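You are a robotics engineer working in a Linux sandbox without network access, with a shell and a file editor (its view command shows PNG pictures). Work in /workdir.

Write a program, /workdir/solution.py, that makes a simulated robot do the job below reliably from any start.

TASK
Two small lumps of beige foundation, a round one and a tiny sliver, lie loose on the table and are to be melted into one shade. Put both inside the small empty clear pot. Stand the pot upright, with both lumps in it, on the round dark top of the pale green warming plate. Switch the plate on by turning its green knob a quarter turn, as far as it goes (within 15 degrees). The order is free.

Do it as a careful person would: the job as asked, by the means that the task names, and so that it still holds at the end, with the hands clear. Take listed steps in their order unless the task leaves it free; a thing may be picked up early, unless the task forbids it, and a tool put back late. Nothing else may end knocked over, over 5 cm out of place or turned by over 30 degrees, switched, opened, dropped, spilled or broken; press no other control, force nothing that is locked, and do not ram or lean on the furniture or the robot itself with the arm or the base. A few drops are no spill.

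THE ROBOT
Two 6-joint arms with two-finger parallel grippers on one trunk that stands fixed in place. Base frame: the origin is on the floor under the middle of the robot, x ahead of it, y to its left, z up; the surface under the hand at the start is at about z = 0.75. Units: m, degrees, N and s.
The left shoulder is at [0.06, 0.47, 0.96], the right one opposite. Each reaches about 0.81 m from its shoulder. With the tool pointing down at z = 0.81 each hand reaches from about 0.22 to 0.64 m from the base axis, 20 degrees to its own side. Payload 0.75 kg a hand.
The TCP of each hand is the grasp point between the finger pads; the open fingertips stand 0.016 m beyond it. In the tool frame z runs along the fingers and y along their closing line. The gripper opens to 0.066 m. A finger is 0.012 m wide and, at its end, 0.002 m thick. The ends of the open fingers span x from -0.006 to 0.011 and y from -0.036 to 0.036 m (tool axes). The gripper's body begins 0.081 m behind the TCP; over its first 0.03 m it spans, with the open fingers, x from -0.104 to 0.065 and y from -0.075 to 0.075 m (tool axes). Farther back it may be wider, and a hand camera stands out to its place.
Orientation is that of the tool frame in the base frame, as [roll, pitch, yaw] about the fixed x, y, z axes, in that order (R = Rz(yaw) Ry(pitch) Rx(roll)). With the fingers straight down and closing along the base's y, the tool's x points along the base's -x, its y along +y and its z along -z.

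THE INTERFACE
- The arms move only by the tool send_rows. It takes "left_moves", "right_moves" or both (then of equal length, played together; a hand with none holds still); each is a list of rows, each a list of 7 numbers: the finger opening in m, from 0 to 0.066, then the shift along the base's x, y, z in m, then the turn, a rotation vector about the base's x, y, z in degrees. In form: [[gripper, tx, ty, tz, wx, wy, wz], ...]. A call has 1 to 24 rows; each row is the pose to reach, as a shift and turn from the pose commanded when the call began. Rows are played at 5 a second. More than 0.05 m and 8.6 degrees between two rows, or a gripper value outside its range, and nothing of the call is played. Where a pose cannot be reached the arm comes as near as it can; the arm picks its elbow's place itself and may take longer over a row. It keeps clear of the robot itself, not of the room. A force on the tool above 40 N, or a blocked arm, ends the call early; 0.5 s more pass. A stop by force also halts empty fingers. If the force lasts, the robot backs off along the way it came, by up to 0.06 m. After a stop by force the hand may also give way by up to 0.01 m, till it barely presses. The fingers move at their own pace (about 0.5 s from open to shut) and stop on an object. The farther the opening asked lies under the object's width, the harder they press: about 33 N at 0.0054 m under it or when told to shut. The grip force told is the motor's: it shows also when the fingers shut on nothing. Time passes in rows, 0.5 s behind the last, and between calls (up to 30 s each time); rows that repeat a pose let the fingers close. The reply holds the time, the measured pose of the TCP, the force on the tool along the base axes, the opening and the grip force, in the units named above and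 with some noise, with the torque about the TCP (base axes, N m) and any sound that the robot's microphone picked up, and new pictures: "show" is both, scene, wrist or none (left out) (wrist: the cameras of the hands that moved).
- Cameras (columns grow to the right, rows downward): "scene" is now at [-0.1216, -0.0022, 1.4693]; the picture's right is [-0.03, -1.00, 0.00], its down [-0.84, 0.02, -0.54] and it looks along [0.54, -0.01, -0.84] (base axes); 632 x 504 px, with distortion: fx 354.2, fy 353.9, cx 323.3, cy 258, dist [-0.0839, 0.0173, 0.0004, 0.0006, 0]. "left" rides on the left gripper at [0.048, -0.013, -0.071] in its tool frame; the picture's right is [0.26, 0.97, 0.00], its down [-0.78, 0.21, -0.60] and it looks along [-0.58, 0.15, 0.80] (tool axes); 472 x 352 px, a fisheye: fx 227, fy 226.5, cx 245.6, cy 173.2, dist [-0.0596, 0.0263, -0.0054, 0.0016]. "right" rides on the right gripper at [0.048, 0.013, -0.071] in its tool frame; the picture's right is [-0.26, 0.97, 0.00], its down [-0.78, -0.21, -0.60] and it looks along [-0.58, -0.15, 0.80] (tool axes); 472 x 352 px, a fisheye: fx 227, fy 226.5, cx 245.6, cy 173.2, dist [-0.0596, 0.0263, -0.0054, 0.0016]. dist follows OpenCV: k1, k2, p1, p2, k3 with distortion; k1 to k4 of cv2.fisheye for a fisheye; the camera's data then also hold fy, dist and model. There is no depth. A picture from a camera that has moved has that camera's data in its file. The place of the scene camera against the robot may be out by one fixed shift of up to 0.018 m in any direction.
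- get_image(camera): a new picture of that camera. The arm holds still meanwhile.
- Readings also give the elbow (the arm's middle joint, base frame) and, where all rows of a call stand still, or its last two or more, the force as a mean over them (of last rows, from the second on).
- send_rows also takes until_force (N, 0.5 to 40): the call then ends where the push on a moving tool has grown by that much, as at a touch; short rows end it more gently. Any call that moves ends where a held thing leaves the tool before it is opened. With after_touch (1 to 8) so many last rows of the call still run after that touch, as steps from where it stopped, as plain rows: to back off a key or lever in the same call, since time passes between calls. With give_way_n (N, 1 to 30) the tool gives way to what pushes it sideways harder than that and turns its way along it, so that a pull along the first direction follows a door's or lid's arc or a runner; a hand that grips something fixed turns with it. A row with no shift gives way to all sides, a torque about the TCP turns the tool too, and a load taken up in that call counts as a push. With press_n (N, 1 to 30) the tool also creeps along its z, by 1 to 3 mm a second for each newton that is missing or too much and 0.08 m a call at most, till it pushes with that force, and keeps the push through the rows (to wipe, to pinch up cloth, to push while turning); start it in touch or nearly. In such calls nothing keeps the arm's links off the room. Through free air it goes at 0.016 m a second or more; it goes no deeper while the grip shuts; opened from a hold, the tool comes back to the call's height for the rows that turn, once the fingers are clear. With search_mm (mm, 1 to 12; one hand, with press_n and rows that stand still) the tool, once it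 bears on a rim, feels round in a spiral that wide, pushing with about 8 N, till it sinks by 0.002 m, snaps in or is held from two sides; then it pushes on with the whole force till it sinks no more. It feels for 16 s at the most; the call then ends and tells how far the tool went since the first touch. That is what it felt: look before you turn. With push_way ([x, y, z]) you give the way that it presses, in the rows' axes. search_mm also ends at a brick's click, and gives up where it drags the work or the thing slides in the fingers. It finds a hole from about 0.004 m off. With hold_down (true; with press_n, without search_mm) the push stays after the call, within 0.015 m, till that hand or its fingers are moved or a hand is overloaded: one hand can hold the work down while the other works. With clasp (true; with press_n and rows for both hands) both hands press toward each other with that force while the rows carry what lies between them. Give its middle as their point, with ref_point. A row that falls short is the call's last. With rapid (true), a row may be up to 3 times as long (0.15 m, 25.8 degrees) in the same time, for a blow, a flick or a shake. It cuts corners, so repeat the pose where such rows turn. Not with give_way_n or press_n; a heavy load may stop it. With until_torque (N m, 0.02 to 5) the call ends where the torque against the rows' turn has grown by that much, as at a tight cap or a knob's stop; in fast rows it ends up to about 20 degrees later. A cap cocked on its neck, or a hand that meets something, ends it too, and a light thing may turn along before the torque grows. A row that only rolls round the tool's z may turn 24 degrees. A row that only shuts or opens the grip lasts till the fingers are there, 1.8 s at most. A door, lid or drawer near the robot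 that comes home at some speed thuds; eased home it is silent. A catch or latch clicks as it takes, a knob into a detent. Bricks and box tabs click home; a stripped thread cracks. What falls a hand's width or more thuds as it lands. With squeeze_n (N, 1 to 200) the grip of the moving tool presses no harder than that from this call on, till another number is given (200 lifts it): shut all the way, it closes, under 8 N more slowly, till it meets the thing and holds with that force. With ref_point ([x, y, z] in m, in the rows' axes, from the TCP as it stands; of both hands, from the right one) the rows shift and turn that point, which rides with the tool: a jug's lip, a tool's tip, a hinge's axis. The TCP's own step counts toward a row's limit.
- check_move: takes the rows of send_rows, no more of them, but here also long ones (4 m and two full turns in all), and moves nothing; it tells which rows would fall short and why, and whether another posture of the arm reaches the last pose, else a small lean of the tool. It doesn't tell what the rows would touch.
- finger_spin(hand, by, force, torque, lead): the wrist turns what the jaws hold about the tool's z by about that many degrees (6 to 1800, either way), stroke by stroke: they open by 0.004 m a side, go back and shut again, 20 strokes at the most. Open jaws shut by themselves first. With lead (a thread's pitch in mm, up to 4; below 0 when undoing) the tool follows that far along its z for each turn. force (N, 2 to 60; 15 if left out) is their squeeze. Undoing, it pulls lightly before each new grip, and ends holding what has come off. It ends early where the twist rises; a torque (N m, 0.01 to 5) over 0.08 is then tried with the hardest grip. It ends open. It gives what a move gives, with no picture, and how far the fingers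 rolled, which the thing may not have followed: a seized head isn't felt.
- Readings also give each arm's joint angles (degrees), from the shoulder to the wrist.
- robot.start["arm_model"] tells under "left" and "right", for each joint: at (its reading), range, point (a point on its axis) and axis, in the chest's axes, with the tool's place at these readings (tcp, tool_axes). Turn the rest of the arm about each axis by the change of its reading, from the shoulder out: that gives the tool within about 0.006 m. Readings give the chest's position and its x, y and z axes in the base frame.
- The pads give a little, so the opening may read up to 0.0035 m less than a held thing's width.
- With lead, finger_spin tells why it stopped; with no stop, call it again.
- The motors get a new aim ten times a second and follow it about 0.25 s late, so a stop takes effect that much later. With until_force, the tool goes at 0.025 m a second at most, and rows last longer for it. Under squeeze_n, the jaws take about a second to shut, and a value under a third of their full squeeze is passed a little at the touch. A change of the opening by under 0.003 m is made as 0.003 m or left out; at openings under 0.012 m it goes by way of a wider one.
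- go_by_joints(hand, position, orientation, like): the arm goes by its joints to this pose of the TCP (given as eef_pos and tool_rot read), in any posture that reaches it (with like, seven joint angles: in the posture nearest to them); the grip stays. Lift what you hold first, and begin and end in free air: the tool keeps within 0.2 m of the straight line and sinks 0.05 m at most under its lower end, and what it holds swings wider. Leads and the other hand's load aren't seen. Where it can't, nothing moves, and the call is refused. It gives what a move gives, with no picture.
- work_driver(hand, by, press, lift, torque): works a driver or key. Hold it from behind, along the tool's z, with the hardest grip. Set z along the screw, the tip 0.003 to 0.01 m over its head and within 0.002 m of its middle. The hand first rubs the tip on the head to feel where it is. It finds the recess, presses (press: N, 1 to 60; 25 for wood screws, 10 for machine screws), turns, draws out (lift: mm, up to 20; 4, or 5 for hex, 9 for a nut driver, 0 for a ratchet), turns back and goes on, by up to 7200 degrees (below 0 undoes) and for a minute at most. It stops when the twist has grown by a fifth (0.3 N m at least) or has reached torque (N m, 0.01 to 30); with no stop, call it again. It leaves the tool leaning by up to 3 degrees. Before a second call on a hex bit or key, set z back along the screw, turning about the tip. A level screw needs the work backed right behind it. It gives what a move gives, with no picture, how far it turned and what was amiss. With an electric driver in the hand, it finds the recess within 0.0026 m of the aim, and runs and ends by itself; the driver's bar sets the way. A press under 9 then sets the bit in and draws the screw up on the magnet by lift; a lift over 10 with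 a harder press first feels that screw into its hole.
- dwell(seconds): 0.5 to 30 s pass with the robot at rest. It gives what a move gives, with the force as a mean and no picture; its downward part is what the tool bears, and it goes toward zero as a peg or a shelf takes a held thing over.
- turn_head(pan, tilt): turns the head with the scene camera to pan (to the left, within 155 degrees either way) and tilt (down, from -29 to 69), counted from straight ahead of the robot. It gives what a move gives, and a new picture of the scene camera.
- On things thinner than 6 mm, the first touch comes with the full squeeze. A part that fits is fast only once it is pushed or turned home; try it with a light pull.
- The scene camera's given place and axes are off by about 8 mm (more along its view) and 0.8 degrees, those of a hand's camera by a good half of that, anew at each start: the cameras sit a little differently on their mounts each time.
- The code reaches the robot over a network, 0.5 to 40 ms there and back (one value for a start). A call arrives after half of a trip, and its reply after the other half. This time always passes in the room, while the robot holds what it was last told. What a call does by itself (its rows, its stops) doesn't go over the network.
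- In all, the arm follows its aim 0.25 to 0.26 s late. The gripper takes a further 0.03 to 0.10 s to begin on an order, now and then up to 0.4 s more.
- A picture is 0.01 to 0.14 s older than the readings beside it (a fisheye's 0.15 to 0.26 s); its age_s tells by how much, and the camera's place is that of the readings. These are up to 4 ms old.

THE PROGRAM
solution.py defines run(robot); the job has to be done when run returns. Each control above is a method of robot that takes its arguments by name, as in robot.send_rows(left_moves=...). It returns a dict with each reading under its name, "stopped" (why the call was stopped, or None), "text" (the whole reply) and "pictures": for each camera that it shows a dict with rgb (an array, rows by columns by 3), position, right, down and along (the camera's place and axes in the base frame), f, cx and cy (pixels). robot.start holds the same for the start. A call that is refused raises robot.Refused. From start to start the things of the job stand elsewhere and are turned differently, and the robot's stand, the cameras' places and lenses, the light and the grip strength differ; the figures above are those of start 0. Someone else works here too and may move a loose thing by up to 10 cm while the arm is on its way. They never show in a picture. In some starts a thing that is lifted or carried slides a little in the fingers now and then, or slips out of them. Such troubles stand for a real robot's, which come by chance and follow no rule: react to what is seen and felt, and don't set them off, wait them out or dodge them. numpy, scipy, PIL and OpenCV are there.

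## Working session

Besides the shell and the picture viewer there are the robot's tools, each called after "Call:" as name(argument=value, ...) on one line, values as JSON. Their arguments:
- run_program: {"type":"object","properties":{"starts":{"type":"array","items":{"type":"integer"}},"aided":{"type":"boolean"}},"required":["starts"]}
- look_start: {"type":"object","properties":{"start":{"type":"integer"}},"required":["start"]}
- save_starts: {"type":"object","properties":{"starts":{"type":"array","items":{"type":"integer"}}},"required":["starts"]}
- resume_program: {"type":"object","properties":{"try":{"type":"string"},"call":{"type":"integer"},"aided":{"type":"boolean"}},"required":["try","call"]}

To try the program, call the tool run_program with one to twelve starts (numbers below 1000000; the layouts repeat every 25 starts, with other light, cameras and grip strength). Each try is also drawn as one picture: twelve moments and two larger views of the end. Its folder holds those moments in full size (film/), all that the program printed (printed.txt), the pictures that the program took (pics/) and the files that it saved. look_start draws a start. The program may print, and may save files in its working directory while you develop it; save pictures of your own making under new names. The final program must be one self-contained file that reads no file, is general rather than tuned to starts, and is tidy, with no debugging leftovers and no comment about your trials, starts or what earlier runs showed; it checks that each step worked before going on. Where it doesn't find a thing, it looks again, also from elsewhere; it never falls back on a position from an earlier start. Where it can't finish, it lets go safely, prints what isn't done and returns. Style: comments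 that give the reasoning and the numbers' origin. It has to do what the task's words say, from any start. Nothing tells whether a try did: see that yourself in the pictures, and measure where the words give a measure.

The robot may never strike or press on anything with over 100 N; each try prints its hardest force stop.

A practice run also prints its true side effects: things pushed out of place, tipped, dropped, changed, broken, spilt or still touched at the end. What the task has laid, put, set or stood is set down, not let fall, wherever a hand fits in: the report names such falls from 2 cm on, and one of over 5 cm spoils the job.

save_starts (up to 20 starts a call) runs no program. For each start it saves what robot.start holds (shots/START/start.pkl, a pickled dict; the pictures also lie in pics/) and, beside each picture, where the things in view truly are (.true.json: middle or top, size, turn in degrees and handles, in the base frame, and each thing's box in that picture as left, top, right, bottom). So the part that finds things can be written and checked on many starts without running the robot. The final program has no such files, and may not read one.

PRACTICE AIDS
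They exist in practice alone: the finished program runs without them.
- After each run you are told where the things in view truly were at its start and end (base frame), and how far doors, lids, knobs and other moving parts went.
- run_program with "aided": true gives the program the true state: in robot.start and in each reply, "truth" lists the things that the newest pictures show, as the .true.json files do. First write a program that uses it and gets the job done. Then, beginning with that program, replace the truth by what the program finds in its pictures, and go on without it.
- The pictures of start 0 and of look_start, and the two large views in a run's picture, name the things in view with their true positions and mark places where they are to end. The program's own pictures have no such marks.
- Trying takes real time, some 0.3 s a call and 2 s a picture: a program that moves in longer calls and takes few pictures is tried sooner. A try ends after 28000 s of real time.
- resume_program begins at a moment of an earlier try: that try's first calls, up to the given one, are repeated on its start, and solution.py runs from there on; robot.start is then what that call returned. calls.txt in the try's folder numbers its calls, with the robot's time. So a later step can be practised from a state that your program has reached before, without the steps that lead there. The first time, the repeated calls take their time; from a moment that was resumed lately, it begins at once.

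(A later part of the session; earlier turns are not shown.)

View /workdir/dev/va.png

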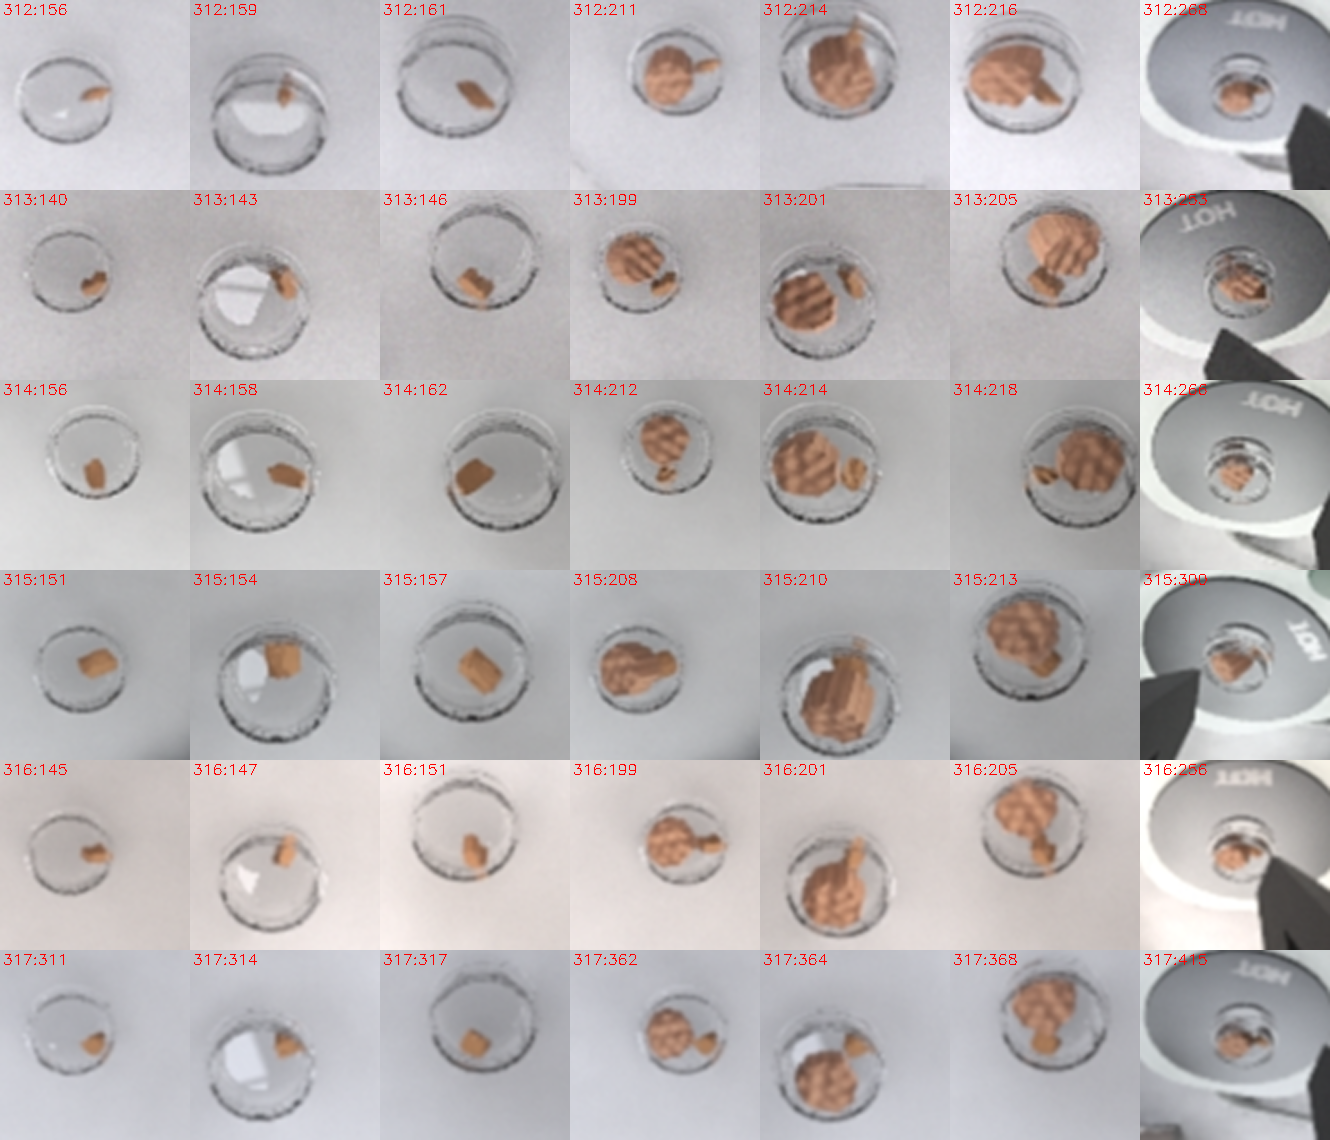

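View /workdir/dev/vb.png

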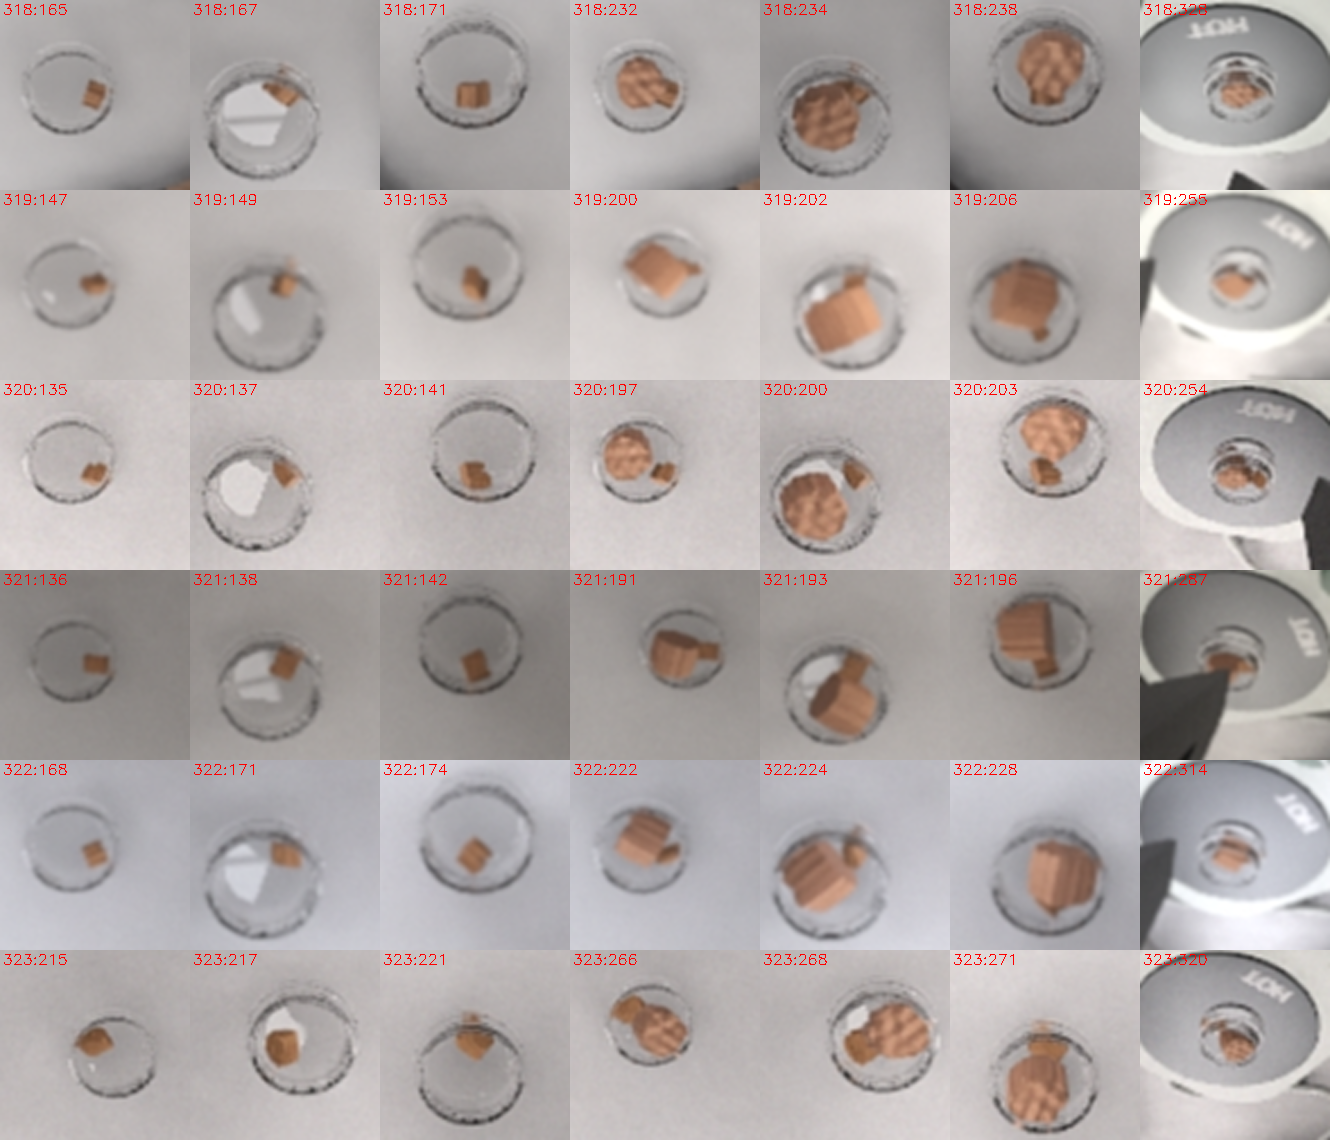

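Call:
run_program(starts=[324])

```text
start 324: the program ran to its end; ended at 390 s after 254 calls; force stops 0; side effects: none; picture: runs/059_start324/film.png
truly, at the start (base frame, m): almond foundation piece middle [0.269, 0.15, 0.753]; sample pot middle [0.444, 0.078, 0.758], turned 174.0 degrees; sand foundation piece middle [0.289, 0.07, 0.756]; warming plate top [0.769, 0.279, 0.774], turned -166.0 degrees; warming plate knob middle [0.722, 0.333, 0.779], turned to 0.0 degrees (shut 0.0, open 90.0); foundation brush middle [0.435, 0.253, 0.757], turned 88.0 degrees; green cosmetic spatula middle [0.489, -0.017, 0.756], turned 6.0 degrees; small lip brush middle [0.466, 0.24, 0.754], turned 93.0 degrees; metal tamper middle [0.525, 0.17, 0.775], turned -90.0 degrees; sand foundation middle [0.613, -0.178, 0.797], slid to -0.0 (shut 0.0, open 0.015); white work board middle [0.57, -0.195, 0.751], turned -88.0 degrees; sand foundation stick middle [0.613, -0.178, 0.784], turned 90.0 degrees; palette lid middle [0.64, -0.05, 0.762], turned to -0.0 degrees (shut 0.0, open 175.0); black makeup palette middle [0.64, -0.05, 0.756], turned -89.0 degrees; almond foundation middle [0.616, -0.22, 0.797], slid to -0.0 (shut 0.0, open 0.015); almond foundation stick middle [0.616, -0.22, 0.784], turned 90.0 degrees
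truly, at the end (base frame, m): sample pot middle [0.764, 0.283, 0.783], turned 172.0 degrees; sand foundation piece middle [0.761, 0.279, 0.783]; warming plate top [0.763, 0.282, 0.774], turned -172.0 degrees; warming plate knob middle [0.722, 0.34, 0.779], turned to 90.0 degrees (shut 0.0, open 90.0); foundation brush middle [0.435, 0.253, 0.757], turned 88.0 degrees; small lip brush middle [0.466, 0.24, 0.754], turned 93.0 degrees; black hand towel middle [0.582, -0.618, 0.757], its own corners [[0.452, -0.454, 0.755], [0.453, -0.761, 0.755], [0.461, -0.757, 0.76], [0.463, -0.453, 0.76]], 53% lying open; cocoa foundation stick middle [0.63, -0.406, 0.784], turned 90.0 degrees
truly, parts that move: warming plate knob turns from 0 (shut) to 90 (open) degrees: 0 at the start, 0 to 90 on the way, 90 at the end; sand foundation slides from 0 (shut) to 15 (open) mm: -0 at the start, -0 to -0 on the way, -0 at the end; palette lid turns from 0 (shut) to 175 (open) degrees: -0 at the start, -0 to -0 on the way, -0 at the end; almond foundation slides from 0 (shut) to 15 (open) mm: -0 at the start, -0 to -0 on the way, -0 at the end; cocoa foundation slides from 0 (shut) to 15 (open) mm: -0 at the start, -0 to -0 on the way, -0 at the end; chestnut foundation slides from 0 (shut) to 15 (open) mm: -0 at the start, -0 to -0 on the way, -0 at the end; amber foundation slides from 0 (shut) to 15 (open) mm: -0 at the start, -0 to -0 on the way, -0 at the end; top organiser drawer slides from 0 (shut) to 90 (open) mm: 0 at the start, 0 to 0 on the way, 0 at the end
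```

```bash
cd /workdir && python dev/pv2.py dev/va.png runs/059_start324; cmp solution.py fin/main.py && cmp solution.py runs/057_start300/solution.py && echo same; grep -n -E "truth|open\(|pickle|imwrite|np\.load" solution.py; for f in runs/05[789]_start*/printed.txt; do [ -s $f ] && echo $f && cat $f; done; true
```

```text
same
runs/057_start305/printed.txt
Setback: did not come up with the fingers: sliver
runs/058_start317/printed.txt
Setback: did not come up with the fingers: sliver
Setback: did not come up with the fingers: sliver
```

View /workdir/dev/va.png

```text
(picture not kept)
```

View /workdir/runs/059_start324/film.png

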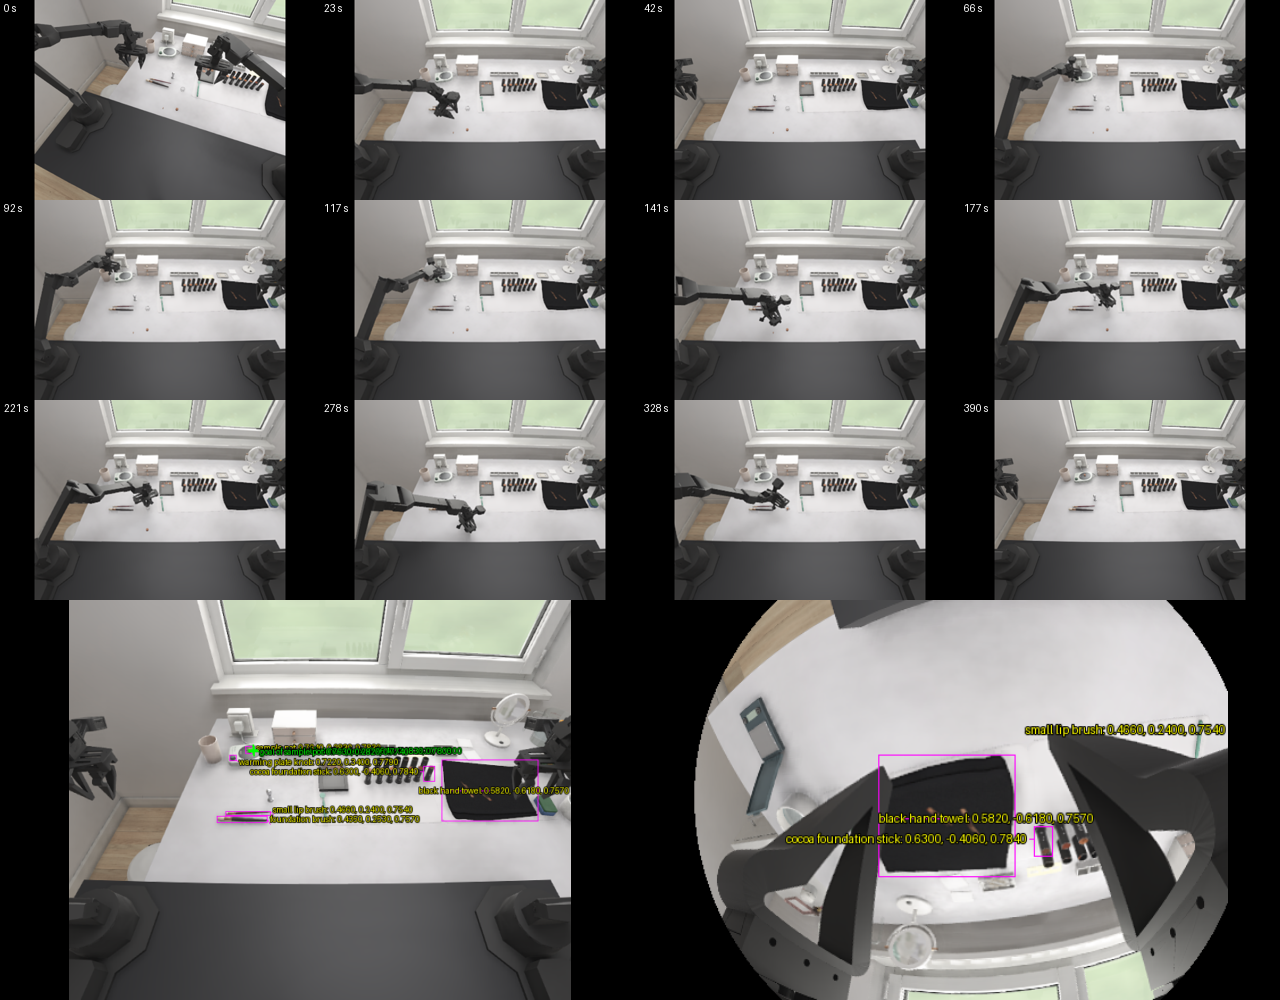

